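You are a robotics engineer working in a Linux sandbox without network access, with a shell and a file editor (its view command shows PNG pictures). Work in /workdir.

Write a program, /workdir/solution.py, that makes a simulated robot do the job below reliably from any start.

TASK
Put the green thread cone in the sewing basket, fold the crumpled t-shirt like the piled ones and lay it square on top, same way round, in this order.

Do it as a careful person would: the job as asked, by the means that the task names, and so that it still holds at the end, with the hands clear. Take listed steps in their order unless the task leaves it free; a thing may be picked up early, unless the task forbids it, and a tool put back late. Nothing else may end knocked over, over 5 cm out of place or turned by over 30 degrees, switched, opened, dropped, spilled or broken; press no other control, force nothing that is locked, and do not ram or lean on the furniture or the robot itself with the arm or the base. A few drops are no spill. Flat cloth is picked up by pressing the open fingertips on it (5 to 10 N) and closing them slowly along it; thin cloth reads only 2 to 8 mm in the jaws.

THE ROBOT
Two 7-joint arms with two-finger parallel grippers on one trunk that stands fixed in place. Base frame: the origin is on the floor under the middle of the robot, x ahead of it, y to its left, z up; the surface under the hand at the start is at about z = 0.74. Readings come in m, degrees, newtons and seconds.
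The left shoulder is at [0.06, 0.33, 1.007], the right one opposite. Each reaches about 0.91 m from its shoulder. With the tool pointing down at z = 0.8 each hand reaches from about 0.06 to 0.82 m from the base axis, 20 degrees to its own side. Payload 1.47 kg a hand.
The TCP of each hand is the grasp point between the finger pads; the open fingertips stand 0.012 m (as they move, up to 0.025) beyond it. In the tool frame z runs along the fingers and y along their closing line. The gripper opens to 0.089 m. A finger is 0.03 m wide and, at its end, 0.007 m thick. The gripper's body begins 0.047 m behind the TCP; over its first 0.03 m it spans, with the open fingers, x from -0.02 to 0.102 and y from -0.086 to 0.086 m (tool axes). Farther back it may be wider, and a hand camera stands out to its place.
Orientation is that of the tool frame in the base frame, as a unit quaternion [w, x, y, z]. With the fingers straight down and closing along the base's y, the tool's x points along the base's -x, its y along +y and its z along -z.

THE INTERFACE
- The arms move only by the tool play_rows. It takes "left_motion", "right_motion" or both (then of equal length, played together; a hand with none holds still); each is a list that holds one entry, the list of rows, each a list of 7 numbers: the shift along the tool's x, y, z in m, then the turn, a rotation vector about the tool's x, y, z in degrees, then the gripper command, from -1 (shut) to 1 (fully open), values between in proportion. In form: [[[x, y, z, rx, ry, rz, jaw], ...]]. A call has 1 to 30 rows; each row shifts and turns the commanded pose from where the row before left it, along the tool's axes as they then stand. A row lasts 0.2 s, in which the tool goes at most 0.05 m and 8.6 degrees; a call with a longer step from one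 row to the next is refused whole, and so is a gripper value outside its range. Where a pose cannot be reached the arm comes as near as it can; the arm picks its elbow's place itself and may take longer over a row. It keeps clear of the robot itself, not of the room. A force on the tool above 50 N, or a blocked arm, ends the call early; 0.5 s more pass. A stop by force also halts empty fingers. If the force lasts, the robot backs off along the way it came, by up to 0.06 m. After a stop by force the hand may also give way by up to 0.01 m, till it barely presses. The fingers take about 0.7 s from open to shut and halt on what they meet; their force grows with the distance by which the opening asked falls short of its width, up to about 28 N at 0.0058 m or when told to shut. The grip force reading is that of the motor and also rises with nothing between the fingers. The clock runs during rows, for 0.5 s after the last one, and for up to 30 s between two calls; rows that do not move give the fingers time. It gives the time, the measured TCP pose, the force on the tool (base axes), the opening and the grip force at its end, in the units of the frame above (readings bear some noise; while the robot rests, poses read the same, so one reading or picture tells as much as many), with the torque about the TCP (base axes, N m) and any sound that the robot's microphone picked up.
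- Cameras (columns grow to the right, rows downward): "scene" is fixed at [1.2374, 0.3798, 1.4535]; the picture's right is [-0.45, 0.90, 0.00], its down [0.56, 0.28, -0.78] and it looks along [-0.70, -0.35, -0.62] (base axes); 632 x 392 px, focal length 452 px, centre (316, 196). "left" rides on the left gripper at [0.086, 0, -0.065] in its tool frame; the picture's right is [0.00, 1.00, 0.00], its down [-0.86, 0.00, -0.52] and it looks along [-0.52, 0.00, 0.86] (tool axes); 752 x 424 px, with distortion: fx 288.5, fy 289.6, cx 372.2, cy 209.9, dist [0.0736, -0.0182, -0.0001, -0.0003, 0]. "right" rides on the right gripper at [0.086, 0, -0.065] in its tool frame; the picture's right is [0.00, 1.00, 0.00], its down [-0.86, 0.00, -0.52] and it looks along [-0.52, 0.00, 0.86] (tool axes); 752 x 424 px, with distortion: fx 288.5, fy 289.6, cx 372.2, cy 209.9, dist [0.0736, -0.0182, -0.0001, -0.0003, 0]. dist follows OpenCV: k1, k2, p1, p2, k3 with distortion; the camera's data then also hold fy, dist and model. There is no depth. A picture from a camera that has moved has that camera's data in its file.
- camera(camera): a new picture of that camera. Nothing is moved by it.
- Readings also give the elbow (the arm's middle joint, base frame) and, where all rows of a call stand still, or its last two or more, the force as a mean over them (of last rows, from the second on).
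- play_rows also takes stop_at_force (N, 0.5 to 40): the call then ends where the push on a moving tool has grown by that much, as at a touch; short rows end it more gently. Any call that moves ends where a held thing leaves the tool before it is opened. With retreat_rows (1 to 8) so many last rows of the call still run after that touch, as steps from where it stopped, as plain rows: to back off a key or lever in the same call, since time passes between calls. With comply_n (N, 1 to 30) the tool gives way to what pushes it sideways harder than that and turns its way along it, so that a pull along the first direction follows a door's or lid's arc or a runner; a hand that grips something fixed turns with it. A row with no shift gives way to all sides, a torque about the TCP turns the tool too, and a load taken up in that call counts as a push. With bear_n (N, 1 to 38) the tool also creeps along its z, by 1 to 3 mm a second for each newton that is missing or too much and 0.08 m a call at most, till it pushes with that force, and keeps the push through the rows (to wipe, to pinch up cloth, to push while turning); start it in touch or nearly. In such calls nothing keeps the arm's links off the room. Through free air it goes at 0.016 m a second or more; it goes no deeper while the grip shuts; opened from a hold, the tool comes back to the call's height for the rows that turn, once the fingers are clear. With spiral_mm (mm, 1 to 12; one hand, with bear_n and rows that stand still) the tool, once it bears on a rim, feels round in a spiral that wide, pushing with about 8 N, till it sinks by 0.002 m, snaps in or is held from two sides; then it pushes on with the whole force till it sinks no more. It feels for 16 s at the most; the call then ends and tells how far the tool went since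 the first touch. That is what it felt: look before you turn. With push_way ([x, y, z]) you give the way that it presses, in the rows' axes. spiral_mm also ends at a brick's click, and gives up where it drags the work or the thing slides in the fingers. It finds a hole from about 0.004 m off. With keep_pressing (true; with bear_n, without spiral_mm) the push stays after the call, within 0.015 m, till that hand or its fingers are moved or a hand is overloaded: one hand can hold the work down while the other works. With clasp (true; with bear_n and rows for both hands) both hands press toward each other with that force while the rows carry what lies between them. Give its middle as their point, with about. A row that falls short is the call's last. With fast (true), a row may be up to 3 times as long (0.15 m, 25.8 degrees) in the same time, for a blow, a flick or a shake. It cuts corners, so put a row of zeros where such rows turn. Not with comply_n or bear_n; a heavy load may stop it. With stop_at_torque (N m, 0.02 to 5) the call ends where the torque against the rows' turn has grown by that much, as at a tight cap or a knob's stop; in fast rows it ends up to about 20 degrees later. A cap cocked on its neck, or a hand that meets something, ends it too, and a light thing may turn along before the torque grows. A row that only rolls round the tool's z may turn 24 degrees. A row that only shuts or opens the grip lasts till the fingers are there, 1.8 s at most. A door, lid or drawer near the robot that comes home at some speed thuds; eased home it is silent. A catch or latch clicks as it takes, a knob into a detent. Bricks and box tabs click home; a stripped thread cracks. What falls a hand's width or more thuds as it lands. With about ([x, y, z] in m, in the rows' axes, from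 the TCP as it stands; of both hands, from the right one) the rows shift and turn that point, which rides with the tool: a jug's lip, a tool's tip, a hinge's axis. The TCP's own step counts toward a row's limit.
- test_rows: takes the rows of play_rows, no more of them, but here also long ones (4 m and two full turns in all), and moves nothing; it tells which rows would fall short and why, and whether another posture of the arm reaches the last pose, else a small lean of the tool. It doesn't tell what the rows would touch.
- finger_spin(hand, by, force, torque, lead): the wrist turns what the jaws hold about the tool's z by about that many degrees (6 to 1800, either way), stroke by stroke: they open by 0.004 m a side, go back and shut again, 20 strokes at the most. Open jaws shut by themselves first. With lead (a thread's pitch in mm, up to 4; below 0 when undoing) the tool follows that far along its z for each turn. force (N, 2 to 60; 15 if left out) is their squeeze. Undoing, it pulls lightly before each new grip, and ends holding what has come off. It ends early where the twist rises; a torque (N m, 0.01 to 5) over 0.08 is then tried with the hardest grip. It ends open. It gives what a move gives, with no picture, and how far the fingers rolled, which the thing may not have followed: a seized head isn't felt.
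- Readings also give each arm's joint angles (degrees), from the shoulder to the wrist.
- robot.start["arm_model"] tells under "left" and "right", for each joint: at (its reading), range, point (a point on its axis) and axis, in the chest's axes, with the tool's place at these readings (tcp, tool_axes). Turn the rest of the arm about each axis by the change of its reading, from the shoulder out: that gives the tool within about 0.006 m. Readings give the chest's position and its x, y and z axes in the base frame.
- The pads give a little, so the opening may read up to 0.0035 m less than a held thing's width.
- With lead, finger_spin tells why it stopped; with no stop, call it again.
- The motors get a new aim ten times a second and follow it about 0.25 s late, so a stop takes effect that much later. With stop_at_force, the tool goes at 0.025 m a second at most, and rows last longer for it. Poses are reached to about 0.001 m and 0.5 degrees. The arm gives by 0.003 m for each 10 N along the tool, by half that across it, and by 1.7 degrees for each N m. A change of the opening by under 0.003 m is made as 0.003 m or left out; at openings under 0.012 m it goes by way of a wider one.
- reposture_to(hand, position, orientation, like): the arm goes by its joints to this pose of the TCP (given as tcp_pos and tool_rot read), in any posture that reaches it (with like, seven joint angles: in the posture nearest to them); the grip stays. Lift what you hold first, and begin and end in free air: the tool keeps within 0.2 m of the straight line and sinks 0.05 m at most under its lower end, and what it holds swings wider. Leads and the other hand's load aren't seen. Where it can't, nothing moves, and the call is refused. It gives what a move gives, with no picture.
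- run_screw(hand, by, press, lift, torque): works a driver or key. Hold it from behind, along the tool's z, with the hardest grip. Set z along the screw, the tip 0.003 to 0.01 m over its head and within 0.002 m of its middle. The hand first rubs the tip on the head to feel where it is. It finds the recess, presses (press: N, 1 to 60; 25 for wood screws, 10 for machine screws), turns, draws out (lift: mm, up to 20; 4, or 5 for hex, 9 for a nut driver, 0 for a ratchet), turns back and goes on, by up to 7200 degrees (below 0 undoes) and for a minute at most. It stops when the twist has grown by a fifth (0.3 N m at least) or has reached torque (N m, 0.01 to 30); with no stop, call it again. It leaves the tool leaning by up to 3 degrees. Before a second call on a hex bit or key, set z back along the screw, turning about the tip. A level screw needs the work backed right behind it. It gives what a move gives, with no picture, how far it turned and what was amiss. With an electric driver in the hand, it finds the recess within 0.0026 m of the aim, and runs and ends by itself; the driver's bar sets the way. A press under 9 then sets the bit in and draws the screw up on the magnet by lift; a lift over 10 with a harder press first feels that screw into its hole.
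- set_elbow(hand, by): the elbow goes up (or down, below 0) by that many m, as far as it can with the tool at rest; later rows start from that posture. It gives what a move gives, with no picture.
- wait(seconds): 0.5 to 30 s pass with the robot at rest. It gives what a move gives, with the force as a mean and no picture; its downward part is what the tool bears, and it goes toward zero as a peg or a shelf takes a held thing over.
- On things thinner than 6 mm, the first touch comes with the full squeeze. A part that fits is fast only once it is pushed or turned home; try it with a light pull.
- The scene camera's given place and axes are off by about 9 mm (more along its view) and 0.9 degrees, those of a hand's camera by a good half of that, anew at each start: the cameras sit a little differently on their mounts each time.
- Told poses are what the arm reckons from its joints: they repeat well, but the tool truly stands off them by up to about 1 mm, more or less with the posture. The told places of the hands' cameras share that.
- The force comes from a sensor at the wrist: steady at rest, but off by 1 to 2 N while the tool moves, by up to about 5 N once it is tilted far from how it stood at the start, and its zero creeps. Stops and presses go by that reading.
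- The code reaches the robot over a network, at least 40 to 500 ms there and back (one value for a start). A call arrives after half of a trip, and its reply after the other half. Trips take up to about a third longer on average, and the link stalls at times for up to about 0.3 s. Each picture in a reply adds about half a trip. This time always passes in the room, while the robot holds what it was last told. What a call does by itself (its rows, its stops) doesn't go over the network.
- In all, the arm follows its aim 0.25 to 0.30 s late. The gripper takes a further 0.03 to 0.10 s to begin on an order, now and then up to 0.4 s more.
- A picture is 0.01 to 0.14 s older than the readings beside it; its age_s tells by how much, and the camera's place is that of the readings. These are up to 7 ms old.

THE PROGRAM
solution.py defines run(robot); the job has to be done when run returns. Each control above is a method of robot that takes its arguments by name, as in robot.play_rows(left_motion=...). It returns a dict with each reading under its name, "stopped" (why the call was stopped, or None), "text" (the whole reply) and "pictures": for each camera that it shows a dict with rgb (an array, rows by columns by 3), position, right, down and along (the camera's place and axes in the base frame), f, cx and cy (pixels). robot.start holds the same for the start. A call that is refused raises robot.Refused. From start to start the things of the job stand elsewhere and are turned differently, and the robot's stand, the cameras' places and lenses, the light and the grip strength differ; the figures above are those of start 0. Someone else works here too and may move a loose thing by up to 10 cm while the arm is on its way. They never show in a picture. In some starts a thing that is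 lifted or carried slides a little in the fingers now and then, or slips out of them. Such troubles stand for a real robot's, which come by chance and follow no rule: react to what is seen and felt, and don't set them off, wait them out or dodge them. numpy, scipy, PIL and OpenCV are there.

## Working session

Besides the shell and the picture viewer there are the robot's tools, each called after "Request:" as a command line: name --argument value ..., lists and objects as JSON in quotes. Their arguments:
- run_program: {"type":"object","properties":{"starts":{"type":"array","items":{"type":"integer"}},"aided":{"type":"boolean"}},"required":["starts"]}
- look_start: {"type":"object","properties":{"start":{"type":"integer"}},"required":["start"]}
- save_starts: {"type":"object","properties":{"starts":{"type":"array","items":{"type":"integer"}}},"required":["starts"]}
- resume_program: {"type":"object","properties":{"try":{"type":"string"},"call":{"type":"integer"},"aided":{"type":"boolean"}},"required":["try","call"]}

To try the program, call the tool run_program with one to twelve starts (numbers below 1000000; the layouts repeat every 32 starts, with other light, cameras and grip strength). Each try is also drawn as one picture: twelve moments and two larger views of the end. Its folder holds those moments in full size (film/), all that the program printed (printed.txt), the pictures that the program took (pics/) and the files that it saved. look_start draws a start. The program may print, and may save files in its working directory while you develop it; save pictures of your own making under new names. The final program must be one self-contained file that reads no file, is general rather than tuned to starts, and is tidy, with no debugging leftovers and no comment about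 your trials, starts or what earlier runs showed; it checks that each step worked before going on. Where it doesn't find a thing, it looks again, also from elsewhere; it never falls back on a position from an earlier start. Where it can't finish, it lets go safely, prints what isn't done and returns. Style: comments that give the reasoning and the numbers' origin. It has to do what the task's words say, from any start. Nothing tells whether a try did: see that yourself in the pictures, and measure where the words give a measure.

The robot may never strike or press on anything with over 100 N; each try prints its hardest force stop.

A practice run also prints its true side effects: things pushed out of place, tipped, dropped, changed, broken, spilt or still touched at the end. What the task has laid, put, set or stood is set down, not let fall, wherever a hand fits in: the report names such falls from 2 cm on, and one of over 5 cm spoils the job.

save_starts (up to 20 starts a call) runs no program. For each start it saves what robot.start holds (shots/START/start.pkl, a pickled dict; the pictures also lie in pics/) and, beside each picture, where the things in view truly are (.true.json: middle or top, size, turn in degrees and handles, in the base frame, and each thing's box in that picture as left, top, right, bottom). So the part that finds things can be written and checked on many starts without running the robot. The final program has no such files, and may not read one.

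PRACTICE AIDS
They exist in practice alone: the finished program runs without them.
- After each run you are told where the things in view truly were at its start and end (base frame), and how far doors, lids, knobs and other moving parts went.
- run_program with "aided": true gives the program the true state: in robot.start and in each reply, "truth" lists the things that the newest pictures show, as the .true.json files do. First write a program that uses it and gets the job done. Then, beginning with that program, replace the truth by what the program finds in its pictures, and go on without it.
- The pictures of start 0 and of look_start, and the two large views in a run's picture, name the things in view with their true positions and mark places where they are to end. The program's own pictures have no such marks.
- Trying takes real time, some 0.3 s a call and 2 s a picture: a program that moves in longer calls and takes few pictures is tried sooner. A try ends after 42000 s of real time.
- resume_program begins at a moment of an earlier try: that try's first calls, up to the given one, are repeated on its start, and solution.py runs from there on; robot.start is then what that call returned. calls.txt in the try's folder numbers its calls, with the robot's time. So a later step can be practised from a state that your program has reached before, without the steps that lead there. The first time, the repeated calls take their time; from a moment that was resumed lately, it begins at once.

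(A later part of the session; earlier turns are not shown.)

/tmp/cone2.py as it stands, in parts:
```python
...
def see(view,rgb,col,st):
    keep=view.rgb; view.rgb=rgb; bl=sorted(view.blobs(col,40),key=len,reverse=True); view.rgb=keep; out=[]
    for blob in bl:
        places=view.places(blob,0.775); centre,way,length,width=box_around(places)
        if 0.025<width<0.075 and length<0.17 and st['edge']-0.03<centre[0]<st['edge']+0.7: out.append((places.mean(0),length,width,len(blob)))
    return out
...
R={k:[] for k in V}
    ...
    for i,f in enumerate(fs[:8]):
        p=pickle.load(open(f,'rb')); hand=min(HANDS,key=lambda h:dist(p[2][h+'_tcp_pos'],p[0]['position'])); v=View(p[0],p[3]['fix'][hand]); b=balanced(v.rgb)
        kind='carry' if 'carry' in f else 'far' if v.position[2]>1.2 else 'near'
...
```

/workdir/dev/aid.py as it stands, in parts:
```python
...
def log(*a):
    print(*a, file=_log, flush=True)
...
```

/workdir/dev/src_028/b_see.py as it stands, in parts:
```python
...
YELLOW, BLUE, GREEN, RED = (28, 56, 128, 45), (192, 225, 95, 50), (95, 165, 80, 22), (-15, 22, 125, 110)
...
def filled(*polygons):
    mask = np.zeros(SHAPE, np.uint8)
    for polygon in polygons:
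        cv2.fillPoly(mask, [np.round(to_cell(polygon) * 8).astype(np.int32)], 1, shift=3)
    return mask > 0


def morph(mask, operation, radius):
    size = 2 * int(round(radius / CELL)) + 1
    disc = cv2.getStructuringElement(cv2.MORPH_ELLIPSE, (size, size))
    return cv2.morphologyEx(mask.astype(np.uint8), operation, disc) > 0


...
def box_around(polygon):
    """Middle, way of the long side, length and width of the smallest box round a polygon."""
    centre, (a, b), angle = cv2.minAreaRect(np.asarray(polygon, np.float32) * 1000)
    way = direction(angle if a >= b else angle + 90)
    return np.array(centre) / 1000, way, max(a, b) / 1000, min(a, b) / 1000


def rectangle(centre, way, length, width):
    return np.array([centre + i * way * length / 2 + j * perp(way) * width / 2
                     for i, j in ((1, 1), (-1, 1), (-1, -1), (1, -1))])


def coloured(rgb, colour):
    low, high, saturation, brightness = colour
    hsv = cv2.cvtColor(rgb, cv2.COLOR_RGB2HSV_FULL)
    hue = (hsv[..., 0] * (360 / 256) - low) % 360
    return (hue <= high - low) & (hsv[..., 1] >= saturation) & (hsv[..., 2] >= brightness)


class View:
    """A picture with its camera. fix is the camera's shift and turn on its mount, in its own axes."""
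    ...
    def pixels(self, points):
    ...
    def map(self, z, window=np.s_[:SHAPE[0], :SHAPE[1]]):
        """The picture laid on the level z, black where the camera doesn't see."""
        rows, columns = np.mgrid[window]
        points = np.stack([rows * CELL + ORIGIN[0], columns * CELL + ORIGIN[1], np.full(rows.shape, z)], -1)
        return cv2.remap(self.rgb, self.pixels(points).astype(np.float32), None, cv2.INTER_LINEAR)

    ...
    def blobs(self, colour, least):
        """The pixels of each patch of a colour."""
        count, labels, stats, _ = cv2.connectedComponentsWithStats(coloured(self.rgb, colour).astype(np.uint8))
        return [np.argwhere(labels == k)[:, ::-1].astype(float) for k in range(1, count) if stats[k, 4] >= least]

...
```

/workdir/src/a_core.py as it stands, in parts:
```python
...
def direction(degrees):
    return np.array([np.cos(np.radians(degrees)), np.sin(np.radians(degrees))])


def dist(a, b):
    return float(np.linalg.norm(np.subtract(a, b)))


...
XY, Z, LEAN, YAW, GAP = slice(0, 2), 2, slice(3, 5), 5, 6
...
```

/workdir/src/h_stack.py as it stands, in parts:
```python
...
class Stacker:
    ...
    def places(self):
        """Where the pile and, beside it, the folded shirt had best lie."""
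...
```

```bash
cd /workdir; sed -i "s/dist(p\[2\]\[h+'_tcp_pos'\],/dist(p[3]['at'][h][:3],/" /tmp/cone2.py; python3 /tmp/cone2.py
```

```text
old far 81 missed 33 multi 0 err [0.0058 0.0207 1.0994] aspect [1.54 2.9  3.22] width [0.026 0.028 0.033] px [ 73. 162.]
old near 48 missed 0 multi 0 err [0.0017 0.0057 0.0085] aspect [1.02 1.03 1.05] width [0.033 0.034 0.036] px [401. 507.]
old carry 47 missed 0 multi 0 err [0.0123 0.0197 0.0795] aspect [1.1  1.64 2.18] width [0.033 0.038 0.043] px [1107. 1464.]
    [('carry', '026_start22', 3, 0.078), ('carry', '027_start22', 3, 0.08), ('carry', '028_start62', 3, 0.068), ('far', '029_start77', 7, 1.099), ('carry', '029_start81', 3, 0.062)]
b45 far 81 missed 3 multi 1 err [0.0046 0.0176 1.0987] aspect [1.22 2.59 2.93] width [0.026 0.033 0.035] px [ 93.  175.5]
b45 near 48 missed 0 multi 0 err [0.0016 0.0058 0.0076] aspect [1.01 1.04 1.09] width [0.035 0.036 0.038] px [561. 660.]
b45 carry 47 missed 0 multi 0 err [0.0085 0.0172 0.0781] aspect [1.53 1.79 2.26] width [0.036 0.04  0.044] px [1433. 2515.]
    [('carry', '026_start22', 3, 0.074), ('carry', '027_start22', 3, 0.078), ('carry', '028_start62', 3, 0.067), ('far', '029_start77', 7, 1.099), ('carry', '029_start81', 3, 0.061)]
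b60 far 81 missed 12 multi 1 err [0.0053 0.0174 1.0987] aspect [1.16 2.77 3.05] width [0.025 0.03  0.033] px [ 87. 137.]
b60 near 48 missed 0 multi 0 err [0.0015 0.0061 0.0084] aspect [1.01 1.04 1.05] width [0.033 0.035 0.037] px [486. 591.]
b60 carry 47 missed 0 multi 0 err [0.0097 0.0174 0.0788] aspect [1.29 1.72 2.28] width [0.034 0.039 0.044] px [1276. 2050.]
    [('carry', '026_start22', 3, 0.075), ('carry', '027_start22', 3, 0.079), ('carry', '028_start62', 3, 0.068), ('far', '029_start77', 7, 1.099), ('carry', '029_start81', 3, 0.062)]
b75 far 81 missed 30 multi 0 err [0.0061 0.0206 1.0987] aspect [1.86 2.9  3.23] width [0.025 0.029 0.032] px [ 71. 172.]
b75 near 48 missed 0 multi 0 err [0.0015 0.006  0.0084] aspect [1.01 1.03 1.06] width [0.032 0.035 0.036] px [434. 539.]
b75 carry 47 missed 0 multi 0 err [0.0111 0.0174 0.08  ] aspect [1.22 1.59 2.26] width [0.034 0.039 0.043] px [1175. 1666.]
    [('carry', '026_start22', 3, 0.076), ('carry', '027_start22', 3, 0.08), ('carry', '028_start62', 3, 0.068), ('far', '029_start77', 7, 1.099), ('carry', '029_start81', 3, 0.062)]
```

Request:
save_starts --starts '[200,201,202,203,204,205,206,207,208,209,210,211,212,213,214,215,216,217,218,219]'

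```text
shots/200: start.pkl, pics/000_scene.true.json, pics/000_right.true.json, pics/000_left.true.json
shots/201: start.pkl, pics/000_scene.true.json, pics/000_right.true.json, pics/000_left.true.json
shots/202: start.pkl, pics/000_scene.true.json, pics/000_right.true.json, pics/000_left.true.json
shots/203: start.pkl, pics/000_scene.true.json, pics/000_right.true.json, pics/000_left.true.json
shots/204: start.pkl, pics/000_scene.true.json, pics/000_right.true.json, pics/000_left.true.json
shots/205: start.pkl, pics/000_scene.true.json, pics/000_right.true.json, pics/000_left.true.json
shots/206: start.pkl, pics/000_scene.true.json, pics/000_right.true.json, pics/000_left.true.json
shots/207: start.pkl, pics/000_scene.true.json, pics/000_right.true.json, pics/000_left.true.json
shots/208: start.pkl, pics/000_scene.true.json, pics/000_right.true.json, pics/000_left.true.json
shots/209: start.pkl, pics/000_scene.true.json, pics/000_right.true.json, pics/000_left.true.json
shots/210: start.pkl, pics/000_scene.true.json, pics/000_right.true.json, pics/000_left.true.json
shots/211: start.pkl, pics/000_scene.true.json, pics/000_right.true.json, pics/000_left.true.json
shots/212: start.pkl, pics/000_scene.true.json, pics/000_right.true.json, pics/000_left.true.json
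shots/213: start.pkl, pics/000_scene.true.json, pics/000_right.true.json, pics/000_left.true.json
shots/214: start.pkl, pics/000_scene.true.json, pics/000_right.true.json, pics/000_left.true.json
shots/215: start.pkl, pics/000_scene.true.json, pics/000_right.true.json, pics/000_left.true.json
shots/216: start.pkl, pics/000_scene.true.json, pics/000_right.true.json, pics/000_left.true.json
shots/217: start.pkl, pics/000_scene.true.json, pics/000_right.true.json, pics/000_left.true.json
shots/218: start.pkl, pics/000_scene.true.json, pics/000_right.true.json, pics/000_left.true.json
shots/219: start.pkl, pics/000_scene.true.json, pics/000_right.true.json, pics/000_left.true.json
```

Request:
save_starts --starts '[220,221,222,223,224,225,226,227,228,229,230,231,232,233,234,235,236,237,238,239]'

```text
shots/220: start.pkl, pics/000_scene.true.json, pics/000_right.true.json, pics/000_left.true.json
shots/221: start.pkl, pics/000_scene.true.json, pics/000_right.true.json, pics/000_left.true.json
shots/222: start.pkl, pics/000_scene.true.json, pics/000_right.true.json, pics/000_left.true.json
shots/223: start.pkl, pics/000_scene.true.json, pics/000_right.true.json, pics/000_left.true.json
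shots/224: start.pkl, pics/000_scene.true.json, pics/000_right.true.json, pics/000_left.true.json
shots/225: start.pkl, pics/000_scene.true.json, pics/000_right.true.json, pics/000_left.true.json
shots/226: start.pkl, pics/000_scene.true.json, pics/000_right.true.json, pics/000_left.true.json
shots/227: start.pkl, pics/000_scene.true.json, pics/000_right.true.json, pics/000_left.true.json
shots/228: start.pkl, pics/000_scene.true.json, pics/000_right.true.json, pics/000_left.true.json
shots/229: start.pkl, pics/000_scene.true.json, pics/000_right.true.json, pics/000_left.true.json
shots/230: start.pkl, pics/000_scene.true.json, pics/000_right.true.json, pics/000_left.true.json
shots/231: start.pkl, pics/000_scene.true.json, pics/000_right.true.json, pics/000_left.true.json
shots/232: start.pkl, pics/000_scene.true.json, pics/000_right.true.json, pics/000_left.true.json
shots/233: start.pkl, pics/000_scene.true.json, pics/000_right.true.json, pics/000_left.true.json
shots/234: start.pkl, pics/000_scene.true.json, pics/000_right.true.json, pics/000_left.true.json
shots/235: start.pkl, pics/000_scene.true.json, pics/000_right.true.json, pics/000_left.true.json
shots/236: start.pkl, pics/000_scene.true.json, pics/000_right.true.json, pics/000_left.true.json
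shots/237: start.pkl, pics/000_scene.true.json, pics/000_right.true.json, pics/000_left.true.json
shots/238: start.pkl, pics/000_scene.true.json, pics/000_right.true.json, pics/000_left.true.json
shots/239: start.pkl, pics/000_scene.true.json, pics/000_right.true.json, pics/000_left.true.json
```

Request:
save_starts --starts '[240,241,242,243,244,245,246,247,248,249,250,251,252,253,254,255,256,257,258,259]'

```text
shots/240: start.pkl, pics/000_scene.true.json, pics/000_right.true.json, pics/000_left.true.json
shots/241: start.pkl, pics/000_scene.true.json, pics/000_right.true.json, pics/000_left.true.json
shots/242: start.pkl, pics/000_scene.true.json, pics/000_right.true.json, pics/000_left.true.json
shots/243: start.pkl, pics/000_scene.true.json, pics/000_right.true.json, pics/000_left.true.json
shots/244: start.pkl, pics/000_scene.true.json, pics/000_right.true.json, pics/000_left.true.json
shots/245: start.pkl, pics/000_scene.true.json, pics/000_right.true.json, pics/000_left.true.json
shots/246: start.pkl, pics/000_scene.true.json, pics/000_right.true.json, pics/000_left.true.json
shots/247: start.pkl, pics/000_scene.true.json, pics/000_right.true.json, pics/000_left.true.json
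shots/248: start.pkl, pics/000_scene.true.json, pics/000_right.true.json, pics/000_left.true.json
shots/249: start.pkl, pics/000_scene.true.json, pics/000_right.true.json, pics/000_left.true.json
shots/250: start.pkl, pics/000_scene.true.json, pics/000_right.true.json, pics/000_left.true.json
shots/251: start.pkl, pics/000_scene.true.json, pics/000_right.true.json, pics/000_left.true.json
shots/252: start.pkl, pics/000_scene.true.json, pics/000_right.true.json, pics/000_left.true.json
shots/253: start.pkl, pics/000_scene.true.json, pics/000_right.true.json, pics/000_left.true.json
shots/254: start.pkl, pics/000_scene.true.json, pics/000_right.true.json, pics/000_left.true.json
shots/255: start.pkl, pics/000_scene.true.json, pics/000_right.true.json, pics/000_left.true.json
shots/256: start.pkl, pics/000_scene.true.json, pics/000_right.true.json, pics/000_left.true.json
shots/257: start.pkl, pics/000_scene.true.json, pics/000_right.true.json, pics/000_left.true.json
shots/258: start.pkl, pics/000_scene.true.json, pics/000_right.true.json, pics/000_left.true.json
shots/259: start.pkl, pics/000_scene.true.json, pics/000_right.true.json, pics/000_left.true.json
```

Request:
save_starts --starts '[260,261,262,263,264,265,266,267,268,269,270,271,272,273,274,275,276,277,278,279]'

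```text
shots/260: start.pkl, pics/000_scene.true.json, pics/000_right.true.json, pics/000_left.true.json
shots/261: start.pkl, pics/000_scene.true.json, pics/000_right.true.json, pics/000_left.true.json
shots/262: start.pkl, pics/000_scene.true.json, pics/000_right.true.json, pics/000_left.true.json
shots/263: start.pkl, pics/000_scene.true.json, pics/000_right.true.json, pics/000_left.true.json
shots/264: start.pkl, pics/000_scene.true.json, pics/000_right.true.json, pics/000_left.true.json
shots/265: start.pkl, pics/000_scene.true.json, pics/000_right.true.json, pics/000_left.true.json
shots/266: start.pkl, pics/000_scene.true.json, pics/000_right.true.json, pics/000_left.true.json
shots/267: start.pkl, pics/000_scene.true.json, pics/000_right.true.json, pics/000_left.true.json
shots/268: start.pkl, pics/000_scene.true.json, pics/000_right.true.json, pics/000_left.true.json
shots/269: start.pkl, pics/000_scene.true.json, pics/000_right.true.json, pics/000_left.true.json
shots/270: start.pkl, pics/000_scene.true.json, pics/000_right.true.json, pics/000_left.true.json
shots/271: start.pkl, pics/000_scene.true.json, pics/000_right.true.json, pics/000_left.true.json
shots/272: start.pkl, pics/000_scene.true.json, pics/000_right.true.json, pics/000_left.true.json
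shots/273: start.pkl, pics/000_scene.true.json, pics/000_right.true.json, pics/000_left.true.json
shots/274: start.pkl, pics/000_scene.true.json, pics/000_right.true.json, pics/000_left.true.json
shots/275: start.pkl, pics/000_scene.true.json, pics/000_right.true.json, pics/000_left.true.json
shots/276: start.pkl, pics/000_scene.true.json, pics/000_right.true.json, pics/000_left.true.json
shots/277: start.pkl, pics/000_scene.true.json, pics/000_right.true.json, pics/000_left.true.json
shots/278: start.pkl, pics/000_scene.true.json, pics/000_right.true.json, pics/000_left.true.json
shots/279: start.pkl, pics/000_scene.true.json, pics/000_right.true.json, pics/000_left.true.json
```

Request:
save_starts --starts '[280,281,282,283,284,285,286,287,288,289,290,291,292,293,294,295,296,297,298,299]'

```text
shots/280: start.pkl, pics/000_scene.true.json, pics/000_right.true.json, pics/000_left.true.json
shots/281: start.pkl, pics/000_scene.true.json, pics/000_right.true.json, pics/000_left.true.json
shots/282: start.pkl, pics/000_scene.true.json, pics/000_right.true.json, pics/000_left.true.json
shots/283: start.pkl, pics/000_scene.true.json, pics/000_right.true.json, pics/000_left.true.json
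shots/284: start.pkl, pics/000_scene.true.json, pics/000_right.true.json, pics/000_left.true.json
shots/285: start.pkl, pics/000_scene.true.json, pics/000_right.true.json, pics/000_left.true.json
shots/286: start.pkl, pics/000_scene.true.json, pics/000_right.true.json, pics/000_left.true.json
shots/287: start.pkl, pics/000_scene.true.json, pics/000_right.true.json, pics/000_left.true.json
shots/288: start.pkl, pics/000_scene.true.json, pics/000_right.true.json, pics/000_left.true.json
shots/289: start.pkl, pics/000_scene.true.json, pics/000_right.true.json, pics/000_left.true.json
shots/290: start.pkl, pics/000_scene.true.json, pics/000_right.true.json, pics/000_left.true.json
shots/291: start.pkl, pics/000_scene.true.json, pics/000_right.true.json, pics/000_left.true.json
shots/292: start.pkl, pics/000_scene.true.json, pics/000_right.true.json, pics/000_left.true.json
shots/293: start.pkl, pics/000_scene.true.json, pics/000_right.true.json, pics/000_left.true.json
shots/294: start.pkl, pics/000_scene.true.json, pics/000_right.true.json, pics/000_left.true.json
shots/295: start.pkl, pics/000_scene.true.json, pics/000_right.true.json, pics/000_left.true.json
shots/296: start.pkl, pics/000_scene.true.json, pics/000_right.true.json, pics/000_left.true.json
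shots/297: start.pkl, pics/000_scene.true.json, pics/000_right.true.json, pics/000_left.true.json
shots/298: start.pkl, pics/000_scene.true.json, pics/000_right.true.json, pics/000_left.true.json
shots/299: start.pkl, pics/000_scene.true.json, pics/000_right.true.json, pics/000_left.true.json
```

```bash
cd /workdir; cat > /tmp/col.py <<'E'
import sys,pickle,glob,os,re,json
exec(''.join(open(f).read() for f in sorted(glob.glob('src/[a-h]_*.py'))))
def HSV(px):
    h=cv2.cvtColor(np.ascontiguousarray(px).reshape(-1,1,3),cv2.COLOR_RGB2HSV_FULL)[:,0].astype(float); h[:,0]*=360/256; return h
rows=[]; tiles=[]
for d in sorted(glob.glob('shots/*'),key=lambda d:int(d.split('/')[1])):
    st=pickle.load(open(d+'/start.pkl','rb'))
    for cam in ('left','right'):
        v=View(st['pictures'][cam]); T=json.load(open(d+'/pics/000_%s.true.json'%cam))['things']
        px=v.rgb[20:250,150:600].reshape(-1,3); h=HSV(px); m=(h[:,1]<125)&(h[:,2]>130)&(px[:,0]>=px[:,2]*0.9)
        r=dict(n=int(d.split('/')[1]),cam=cam)
        if m.sum()>5000: r['table']=np.median(px[m],0); r['tsat']=np.percentile(h[m,1],[50,99])
        for t in T:
            if 'box' not in t: continue
            l,tp,rr,b=t['box']; px=v.rgb[max(tp,0):b,max(l,0):rr].reshape(-1,3)
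            if len(px)<1500: continue
            h=HSV(px)
            if 'shirt' in t['name']:
                m=(h[:,0]>20)&(h[:,0]<65)&(h[:,1]>140)&(h[:,2]>60)
                if m.sum()>800: r['yh']=np.percentile(h[m,0],[2,50,98]); r['ys']=np.percentile(h[m,1],[5,50])
                hh=(h[:,0]+40)%360-40; m=(hh>-30)&(hh<20)&(h[:,1]>110)&(h[:,2]>100)
                if m.sum()>40 and 'folded' in t['name']: r['red']=np.r_[np.median(hh[m]),np.median(h[m,1]),np.median(h[m,2])]
            if t['name']=='sewing basket':
                m=(h[:,0]>170)&(h[:,0]<240)&(h[:,1]>70)&(h[:,2]>40)
                if m.sum()>800: r['bh']=np.percentile(h[m,0],[2,50,98]); r['bs']=np.percentile(h[m,1],[5,50])
        rows.append(r)
for k in ('table','tsat','yh','ys','red','bh','bs'):
    a=np.array([r[k] for r in rows if k in r]); who=[(r['n'],r['cam'][0]) for r in rows if k in r]
    print(k,len(a)); 
    for j in range(a.shape[1]):
        o=np.argsort(a[:,j]); print('   ',j,np.percentile(a[:,j],[0,2,50,98,100]).round(1),[who[i] for i in (*o[:2],*o[-2:])])
E
python3 /tmp/col.py
```

```text
table 264
    0 [159. 175. 210. 254. 255.] [(266, 'l'), (247, 'l'), (206, 'r'), (3, 'r')]
    1 [151.  163.3 196.  236.5 254. ] [(256, 'r'), (266, 'l'), (233, 'r'), (206, 'r')]
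    2 [126.  136.3 168.  208.  241. ] [(223, 'r'), (216, 'r'), (233, 'r'), (206, 'r')]
tsat 264
    0 [10.  21.3 50.  76.7 92. ] [(11, 'l'), (206, 'r'), (10, 'r'), (299, 'r')]
    1 [ 16.   35.5  71.  102.9 108. ] [(11, 'l'), (12, 'r'), (219, 'r'), (7, 'r')]
yh 264
    0 [30.9 33.8 38.  42.2 47.8] [(26, 'l'), (299, 'r'), (250, 'l'), (252, 'r')]
    1 [35.2 36.6 39.4 43.6 49.2] [(299, 'r'), (26, 'l'), (250, 'l'), (252, 'r')]
    2 [36.6 38.3 40.8 49.2 53.4] [(299, 'r'), (26, 'l'), (245, 'r'), (11, 'r')]
ys 264
    0 [143.  147.3 169.  206.  216. ] [(250, 'l'), (245, 'l'), (201, 'r'), (204, 'r')]
    1 [166.  180.  206.  224.9 234. ] [(250, 'l'), (282, 'l'), (10, 'l'), (227, 'l')]
red 98
    0 [11.2 12.7 14.1 16.9 16.9] [(220, 'r'), (2, 'r'), (252, 'r'), (271, 'r')]
    1 [139.  150.6 179.5 197.5 199. ] [(250, 'l'), (31, 'l'), (228, 'r'), (201, 'r')]
    2 [172.  183.6 221.  251.1 252. ] [(272, 'r'), (265, 'r'), (1, 'r'), (297, 'r')]
bh 198
    0 [192.7 194.1 202.5 206.7 206.7] [(271, 'r'), (10, 'r'), (267, 'l'), (272, 'l')]
    1 [201.1 201.1 205.3 208.1 209.5] [(10, 'r'), (28, 'r'), (11, 'l'), (203, 'l')]
    2 [202.5 203.9 208.1 212.3 215.2] [(271, 'r'), (10, 'r'), (203, 'l'), (240, 'l')]
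bs 198
    0 [ 94.  108.6 140.  167.2 179. ] [(6, 'r'), (279, 'r'), (20, 'r'), (11, 'l')]
    1 [144.  164.9 190.  205.1 209. ] [(235, 'l'), (299, 'l'), (286, 'r'), (11, 'r')]
```

```bash
cd /workdir; cat > /tmp/col2.py <<'E'
import sys,pickle,glob,os,re,json
exec(''.join(open(f).read() for f in sorted(glob.glob('src/[a-h]_*.py'))))
def balanced(rgb):
    hsv=cv2.cvtColor(rgb,cv2.COLOR_RGB2HSV_FULL)
    table=np.median(rgb[(hsv[...,1]<110)&(hsv[...,2]>120)],0)
    return np.clip(rgb*(table.min()/table),0,255).astype(np.uint8)
red=[]; cones=[]
for d in sorted(glob.glob('shots/*'),key=lambda d:int(d.split('/')[1])):
    st=pickle.load(open(d+'/start.pkl','rb')); n=int(d.split('/')[1])
    for cam in ('left','right'):
        v=View(st['pictures'][cam]); T=json.load(open(d+'/pics/000_%s.true.json'%cam))['things']
        for t in T:
            if 'folded' in t['name'] and t['centre'][2]>0.76:
                u=v.pixels(t['centre'])
                if 40<u[0]<710 and 30<u[1]<260:
                    rgb=v.map(0.78); m=coloured(rgb,RED)&filled(rectangle(np.array(t['centre'][:2]),direction(0),0.08,0.08))
                    red.append((m.sum(),n,cam, coloured(rgb,RED)[morph(coloured(rgb,YELLOW),cv2.MORPH_DILATE,0.01)&~filled(rectangle(np.array(t['centre'][:2]),direction(0),0.08,0.08))&filled(rectangle(np.array(t['centre'][:2]),direction(0),0.3,0.3))].sum()))
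            if 'cone' in t['name']:
                u=v.pixels(t['centre'])
                if 40<u[0]<710 and 30<u[1]<260:
                    keep=v.rgb; v.rgb=balanced(keep); bl=sorted(v.blobs((105,175,45,30),40),key=len,reverse=True); v.rgb=keep; o=[]
                    for b in bl:
                        P=v.places(b,0.785); c,w,l,wd=box_around(P)
                        if 0.02<wd<0.075 and l<0.17 and 0.17<c[0]<0.95 and abs(c[1])<0.7: o.append((round(dist(P.mean(0),t['centre'][:2]),3),round(l,3),round(wd,3),len(b)))
                    cones.append((n,cam,o))
red.sort(); print(len(red),red[:8],red[len(red)//2],red[-3:],'stray',sorted(r[3] for r in red)[-5:])
print(len(cones),[c for c in cones if len(c[2])!=1 or c[2][0][0]>0.025]); a=np.array([c[2][0] for c in cones if c[2]]); print(np.percentile(a,[0,50,100],axis=0))
E
python3 /tmp/col2.py
cat >> /tmp/cone2.py <<'E'
print([(r[1],r[2]) for r in R['b45'] if r[3]==0],[(r[1],r[2],r[3]) for r in R['b45'] if r[3]>1])
print(sorted(round(r[4],3) for r in R['b45'] if r[0]=='carry'))
E
sed -i "s/^V=.*/V={'b45':(1,(105,175,45,30))}/; s/0.775/float(os.environ['ZZ'])/; s/0.025<width/0.02<width/" /tmp/cone2.py; for z in 0.775 0.785 0.795; do ZZ=$z python3 /tmp/cone2.py; done
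```

```text
82 [(np.int64(57), 242, 'right', np.int64(0)), (np.int64(62), 245, 'right', np.int64(0)), (np.int64(63), 11, 'right', np.int64(0)), (np.int64(65), 252, 'right', np.int64(0)), (np.int64(67), 244, 'right', np.int64(0)), (np.int64(67), 289, 'right', np.int64(0)), (np.int64(68), 254, 'right', np.int64(0)), (np.int64(69), 226, 'right', np.int64(0))] (np.int64(80), 200, 'right', np.int64(0)) [(np.int64(95), 230, 'right', np.int64(0)), (np.int64(95), 271, 'right', np.int64(0)), (np.int64(101), 299, 'right', np.int64(0))] stray [np.int64(0), np.int64(0), np.int64(0), np.int64(0), np.int64(0)]
96 [(13, 'right', [(0.006, 0.036, 0.033, 1305), (0.864, 0.065, 0.031, 270)]), (216, 'left', [(0.03, 0.089, 0.034, 1002)]), (232, 'left', [(0.027, 0.07, 0.035, 1250)])]
[[0.000e+00 3.300e-02 3.100e-02 2.820e+02]
 [7.000e-03 5.000e-02 3.500e-02 7.795e+02]
 [3.000e-02 1.310e-01 3.900e-02 2.241e+03]]
b45 far 81 missed 0 multi 2 err [0.0046 0.018  1.0987] aspect [1.22 2.58 2.93] width [0.022 0.032 0.035] px [ 76. 175.]
b45 near 48 missed 0 multi 0 err [0.0016 0.0058 0.0076] aspect [1.01 1.04 1.09] width [0.035 0.036 0.038] px [561. 660.]
b45 carry 47 missed 0 multi 0 err [0.0085 0.0172 0.0781] aspect [1.53 1.79 2.26] width [0.036 0.04  0.044] px [1433. 2515.]
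    [('carry', '026_start22', 3, 0.074), ('carry', '027_start22', 3, 0.078), ('carry', '028_start62', 3, 0.067), ('far', '029_start77', 2, 1.098), ('far', '029_start77', 7, 1.099), ('carry', '029_start81', 3, 0.061)]
[] [('029_start77', 2, 2), ('029_start77', 7, 2)]
[0.003, 0.003, 0.003, 0.004, 0.004, 0.004, 0.004, 0.004, 0.004, 0.004, 0.005, 0.005, 0.005, 0.006, 0.006, 0.006, 0.006, 0.006, 0.006, 0.007, 0.007, 0.008, 0.008, 0.008, 0.009, 0.009, 0.009, 0.009, 0.009, 0.01, 0.01, 0.01, 0.01, 0.01, 0.011, 0.011, 0.011, 0.013, 0.013, 0.013, 0.014, 0.017, 0.017, 0.061, 0.067, 0.074, 0.078]
b45 far 81 missed 0 multi 2 err [0.0037 0.016  1.0847] aspect [1.22 2.58 2.93] width [0.021 0.032 0.034] px [ 76. 175.]
b45 near 48 missed 0 multi 0 err [0.0016 0.0039 0.0054] aspect [1.01 1.04 1.09] width [0.034 0.035 0.037] px [561. 660.]
b45 carry 47 missed 0 multi 0 err [0.0052 0.0148 0.0709] aspect [1.53 1.79 2.26] width [0.034 0.038 0.041] px [1433. 2515.]
    [('carry', '026_start22', 3, 0.068), ('carry', '027_start22', 3, 0.071), ('carry', '028_start62', 3, 0.067), ('far', '029_start77', 2, 1.084), ('far', '029_start77', 7, 1.085), ('carry', '029_start81', 3, 0.053)]
[] [('029_start77', 2, 2), ('029_start77', 7, 2)]
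[0.001, 0.001, 0.001, 0.002, 0.002, 0.002, 0.003, 0.003, 0.003, 0.003, 0.003, 0.004, 0.004, 0.004, 0.004, 0.004, 0.004, 0.004, 0.004, 0.004, 0.005, 0.005, 0.005, 0.005, 0.005, 0.005, 0.005, 0.006, 0.006, 0.006, 0.007, 0.007, 0.007, 0.007, 0.008, 0.008, 0.008, 0.009, 0.009, 0.009, 0.009, 0.015, 0.015, 0.053, 0.067, 0.068, 0.071]
b45 far 81 missed 0 multi 2 err [0.0049 0.0217 1.0852] aspect [1.22 2.58 2.93] width [0.021 0.031 0.034] px [ 76. 175.]
b45 near 48 missed 0 multi 0 err [0.0012 0.0024 0.0036] aspect [1.01 1.04 1.09] width [0.033 0.034 0.035] px [561. 660.]
b45 carry 47 missed 0 multi 0 err [0.0058 0.0138 0.0665] aspect [1.53 1.79 2.26] width [0.032 0.035 0.039] px [1433. 2515.]
    [('carry', '026_start22', 3, 0.062), ('carry', '027_start22', 3, 0.064), ('far', '028_start59', 1, 0.032), ('carry', '028_start62', 3, 0.067), ('far', '029_start77', 2, 1.084), ('far', '029_start77', 7, 1.085), ('carry', '029_start81', 3, 0.046)]
[] [('029_start77', 2, 3), ('029_start77', 7, 3)]
[0.001, 0.001, 0.001, 0.002, 0.002, 0.002, 0.002, 0.002, 0.002, 0.003, 0.003, 0.003, 0.003, 0.003, 0.003, 0.004, 0.004, 0.004, 0.005, 0.005, 0.005, 0.006, 0.006, 0.006, 0.006, 0.006, 0.006, 0.007, 0.007, 0.007, 0.007, 0.007, 0.007, 0.008, 0.009, 0.009, 0.01, 0.01, 0.012, 0.012, 0.013, 0.014, 0.014, 0.046, 0.062, 0.064, 0.067]
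```

```bash
cd /workdir; cat > /tmp/slip.py <<'E'
import sys,pickle,glob,os,re,json
exec(''.join(open(f).read() for f in sorted(glob.glob('src/[a-h]_*.py'))))
for d in sorted(glob.glob('runs/02[6789]_start*')):
    L=open(d+'/log.txt').read().splitlines()
    for i,l in enumerate(L):
        if ' came carry' in l:
            n=int(l.split()[0]); hand=l.split()[3]; p=pickle.load(open(glob.glob(d+'/%03d_*.pkl'%n)[0],'rb')); s=p[3]['at'][hand]
            seq=[x for x in L[i+1:i+9] if 'carry' in x or '!!' in x]
            ws=[re.search(r' w(\S+)',x).group(1) for x in seq if ' w0' in x]
            slip=[re.search(r'row (\d+)',x).group(1) for x in seq if 'left the tool' in x and 'TROUBLE' in x]
            ts=[re.search(r't=(\S+)',x).group(1) for x in seq if ' w0' in x]
            print(d[5:].ljust(12),hand[0],s[:2].round(2),'lean %3.0f'%(s[LEAN]@-direction(s[YAW])),'yaw %3.0f'%s[YAW],ws[2:4],'SLIP row '+slip[0] if slip else '')
E
python3 /tmp/slip.py
```

```text
026_start0   l [ 0.53 -0.34] lean  30 yaw 125 ['0.0420', '0.0392'] 
026_start1   l [ 0.28 -0.22] lean   0 yaw 112 ['0.0416', '0.0416'] 
026_start13  l [ 0.35 -0.14] lean   0 yaw 122 ['0.0421', '0.0421'] 
026_start14  l [ 0.58 -0.3 ] lean  30 yaw 130 ['0.0421', '0.0421'] 
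026_start16  l [ 0.24 -0.21] lean   0 yaw 108 ['0.0421', '0.0421'] 
026_start22  l [ 0.37 -0.37] lean  20 yaw 114 [] 
026_start22  l [ 0.41 -0.28] lean  10 yaw 120 ['0.0421', '0.0412'] 
026_start24  l [ 0.51 -0.32] lean  30 yaw 125 ['0.0420', '0.0420'] 
026_start26  l [0.51 0.06] lean   0 yaw 149 ['0.0416', '0.0416'] 
026_start28  l [ 0.33 -0.31] lean  10 yaw 113 ['0.0417', '0.0000'] SLIP row 6
026_start28  l [ 0.34 -0.27] lean   0 yaw 115 ['0.0421', '0.0000'] SLIP row 6
026_start28  l [ 0.34 -0.26] lean   0 yaw 115 ['0.0421', '0.0000'] SLIP row 18
026_start28  l [0.47 0.08] lean   0 yaw 149 ['0.0421', '0.0421'] 
026_start3   l [ 0.37 -0.26] lean   0 yaw 118 ['0.0420', '0.0420'] 
026_start31  l [ 0.42 -0.02] lean   0 yaw 136 ['0.0420', '0.0420'] 
026_start9   l [ 0.28 -0.18] lean   0 yaw 113 ['0.0420', '0.0420'] 
027_start12  l [ 0.4  -0.28] lean  10 yaw 119 ['0.0421', '0.0421'] 
027_start14  l [ 0.58 -0.3 ] lean  30 yaw 129 ['0.0421', '0.0396'] 
027_start15  l [ 0.37 -0.23] lean   0 yaw 119 ['0.0416', '0.0416'] 
027_start18  l [ 0.52 -0.34] lean  30 yaw 139 ['0.0425', '0.0425'] 
027_start2   l [0.43 0.01] lean   0 yaw 139 ['0.0416', '0.0000'] SLIP row 5
027_start2   l [0.44 0.01] lean   0 yaw 140 ['0.0420', '0.0000'] SLIP row 10
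027_start2   l [0.49 0.13] lean   0 yaw 155 ['0.0416', '0.0000'] SLIP row 11
027_start2   l [0.56 0.25] lean   0 yaw 171 ['0.0416', '0.0059'] SLIP row 8
027_start2   l [0.59 0.3 ] lean   0 yaw 176 ['0.0416', '0.0416'] 
027_start22  l [ 0.38 -0.37] lean  20 yaw 114 [] 
027_start22  l [ 0.34 -0.31] lean  10 yaw 114 ['0.0421', '0.0421'] 
027_start24  l [ 0.52 -0.32] lean  30 yaw 140 ['0.0424', '0.0424'] 
027_start25  l [ 0.28 -0.35] lean  10 yaw 108 ['0.0413', '0.0405'] 
027_start26  l [0.51 0.06] lean   0 yaw 149 ['0.0416', '0.0416'] 
027_start5   l [ 0.41 -0.25] lean   0 yaw 121 ['0.0420', '0.0420'] 
027_start8   l [ 0.38 -0.02] lean   0 yaw 133 ['0.0420', '0.0420'] 
027_start9   l [ 0.28 -0.18] lean   0 yaw 113 ['0.0420', '0.0000'] SLIP row 11
027_start9   l [ 0.32 -0.04] lean   0 yaw 125 ['0.0420', '0.0420'] 
028_start38  l [ 0.34 -0.38] lean  20 yaw 112 ['0.0420', '0.0420'] 
028_start40  l [ 0.38 -0.02] lean   0 yaw 133 ['0.0420', '0.0000'] SLIP row 6
028_start40  l [ 0.38 -0.01] lean   0 yaw 134 ['0.0420', '0.0000'] SLIP row 17
028_start40  l [0.49 0.31] lean   0 yaw 178 ['0.0423', '0.0423'] 
028_start42  l [ 0.29 -0.2 ] lean   0 yaw 114 ['0.0422', '0.0422'] 
028_start43  l [ 0.26 -0.05] lean   0 yaw 119 ['0.0420', '0.0420'] 
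028_start46  l [ 0.58 -0.3 ] lean  30 yaw 130 ['0.0416', '0.0416'] 
028_start51  l [ 0.36 -0.38] lean  20 yaw 113 ['0.0422', '0.0422'] 
028_start52  l [ 0.41 -0.26] lean   0 yaw 121 ['0.0416', '0.0416'] 
028_start53  r [ 0.57 -0.36] lean   0 yaw 177 ['0.0416', '0.0416'] 
028_start53  l [ 0.45 -0.  ] lean   0 yaw 140 ['0.0424', '0.0424'] 
028_start55  l [ 0.28 -0.1 ] lean   0 yaw 117 ['0.0418', '0.0000'] SLIP row 12
028_start55  l [0.34 0.06] lean   0 yaw 137 ['0.0418', '0.0400'] 
028_start59  l [ 0.31 -0.2 ] lean   0 yaw 115 [] 
028_start59  l [ 0.31 -0.19] lean   0 yaw 116 ['0.0416', '0.0416'] 
028_start61  l [ 0.43 -0.17] lean   0 yaw 127 ['0.0416', '0.0000'] SLIP row 6
028_start61  l [ 0.44 -0.18] lean   0 yaw 126 ['0.0416', '0.0416'] 
028_start62  l [ 0.44 -0.08] lean   0 yaw 132 [] 
028_start62  l [ 0.51 -0.08] lean   0 yaw 137 ['0.0415', '0.0415'] 
029_start64  l [ 0.53 -0.34] lean  30 yaw 125 ['0.0425', '0.0425'] 
029_start65  l [ 0.28 -0.22] lean   0 yaw 111 ['0.0414', '0.0414'] 
029_start67  l [ 0.37 -0.27] lean   0 yaw 118 ['0.0422', '0.0422'] 
029_start68  l [ 0.39 -0.34] lean  20 yaw 117 ['0.0420', '0.0000'] SLIP row 5
029_start68  l [ 0.4  -0.34] lean  20 yaw 117 ['0.0420', '0.0000'] SLIP row 6
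029_start68  l [ 0.4  -0.34] lean  20 yaw 117 ['0.0420', '0.0420'] 
029_start71  l [ 0.24 -0.27] lean   0 yaw 106 ['0.0417', '0.0000'] SLIP row 13
029_start71  l [ 0.29 -0.05] lean   0 yaw 121 ['0.0420', '0.0420'] 
029_start80  l [ 0.24 -0.21] lean   0 yaw 108 ['0.0420', '0.0420'] 
029_start81  l [ 0.32 -0.26] lean   0 yaw 114 [] 
029_start81  l [ 0.25 -0.21] lean   0 yaw 109 ['0.0416', '0.0000'] SLIP row 5
029_start81  l [ 0.25 -0.22] lean   0 yaw 109 ['0.0420', '0.0404'] 
029_start83  l [ 0.36 -0.38] lean  20 yaw 113 ['0.0424', '0.0424'] 
029_start91  l [ 0.31 -0.19] lean   0 yaw 116 ['0.0416', '0.0416'] 
029_start92  l [ 0.33 -0.31] lean  10 yaw 113 ['0.0416', '0.0416'] 
029_start95  l [ 0.42 -0.02] lean   0 yaw 136 ['0.0421', '0.0421'] 
```

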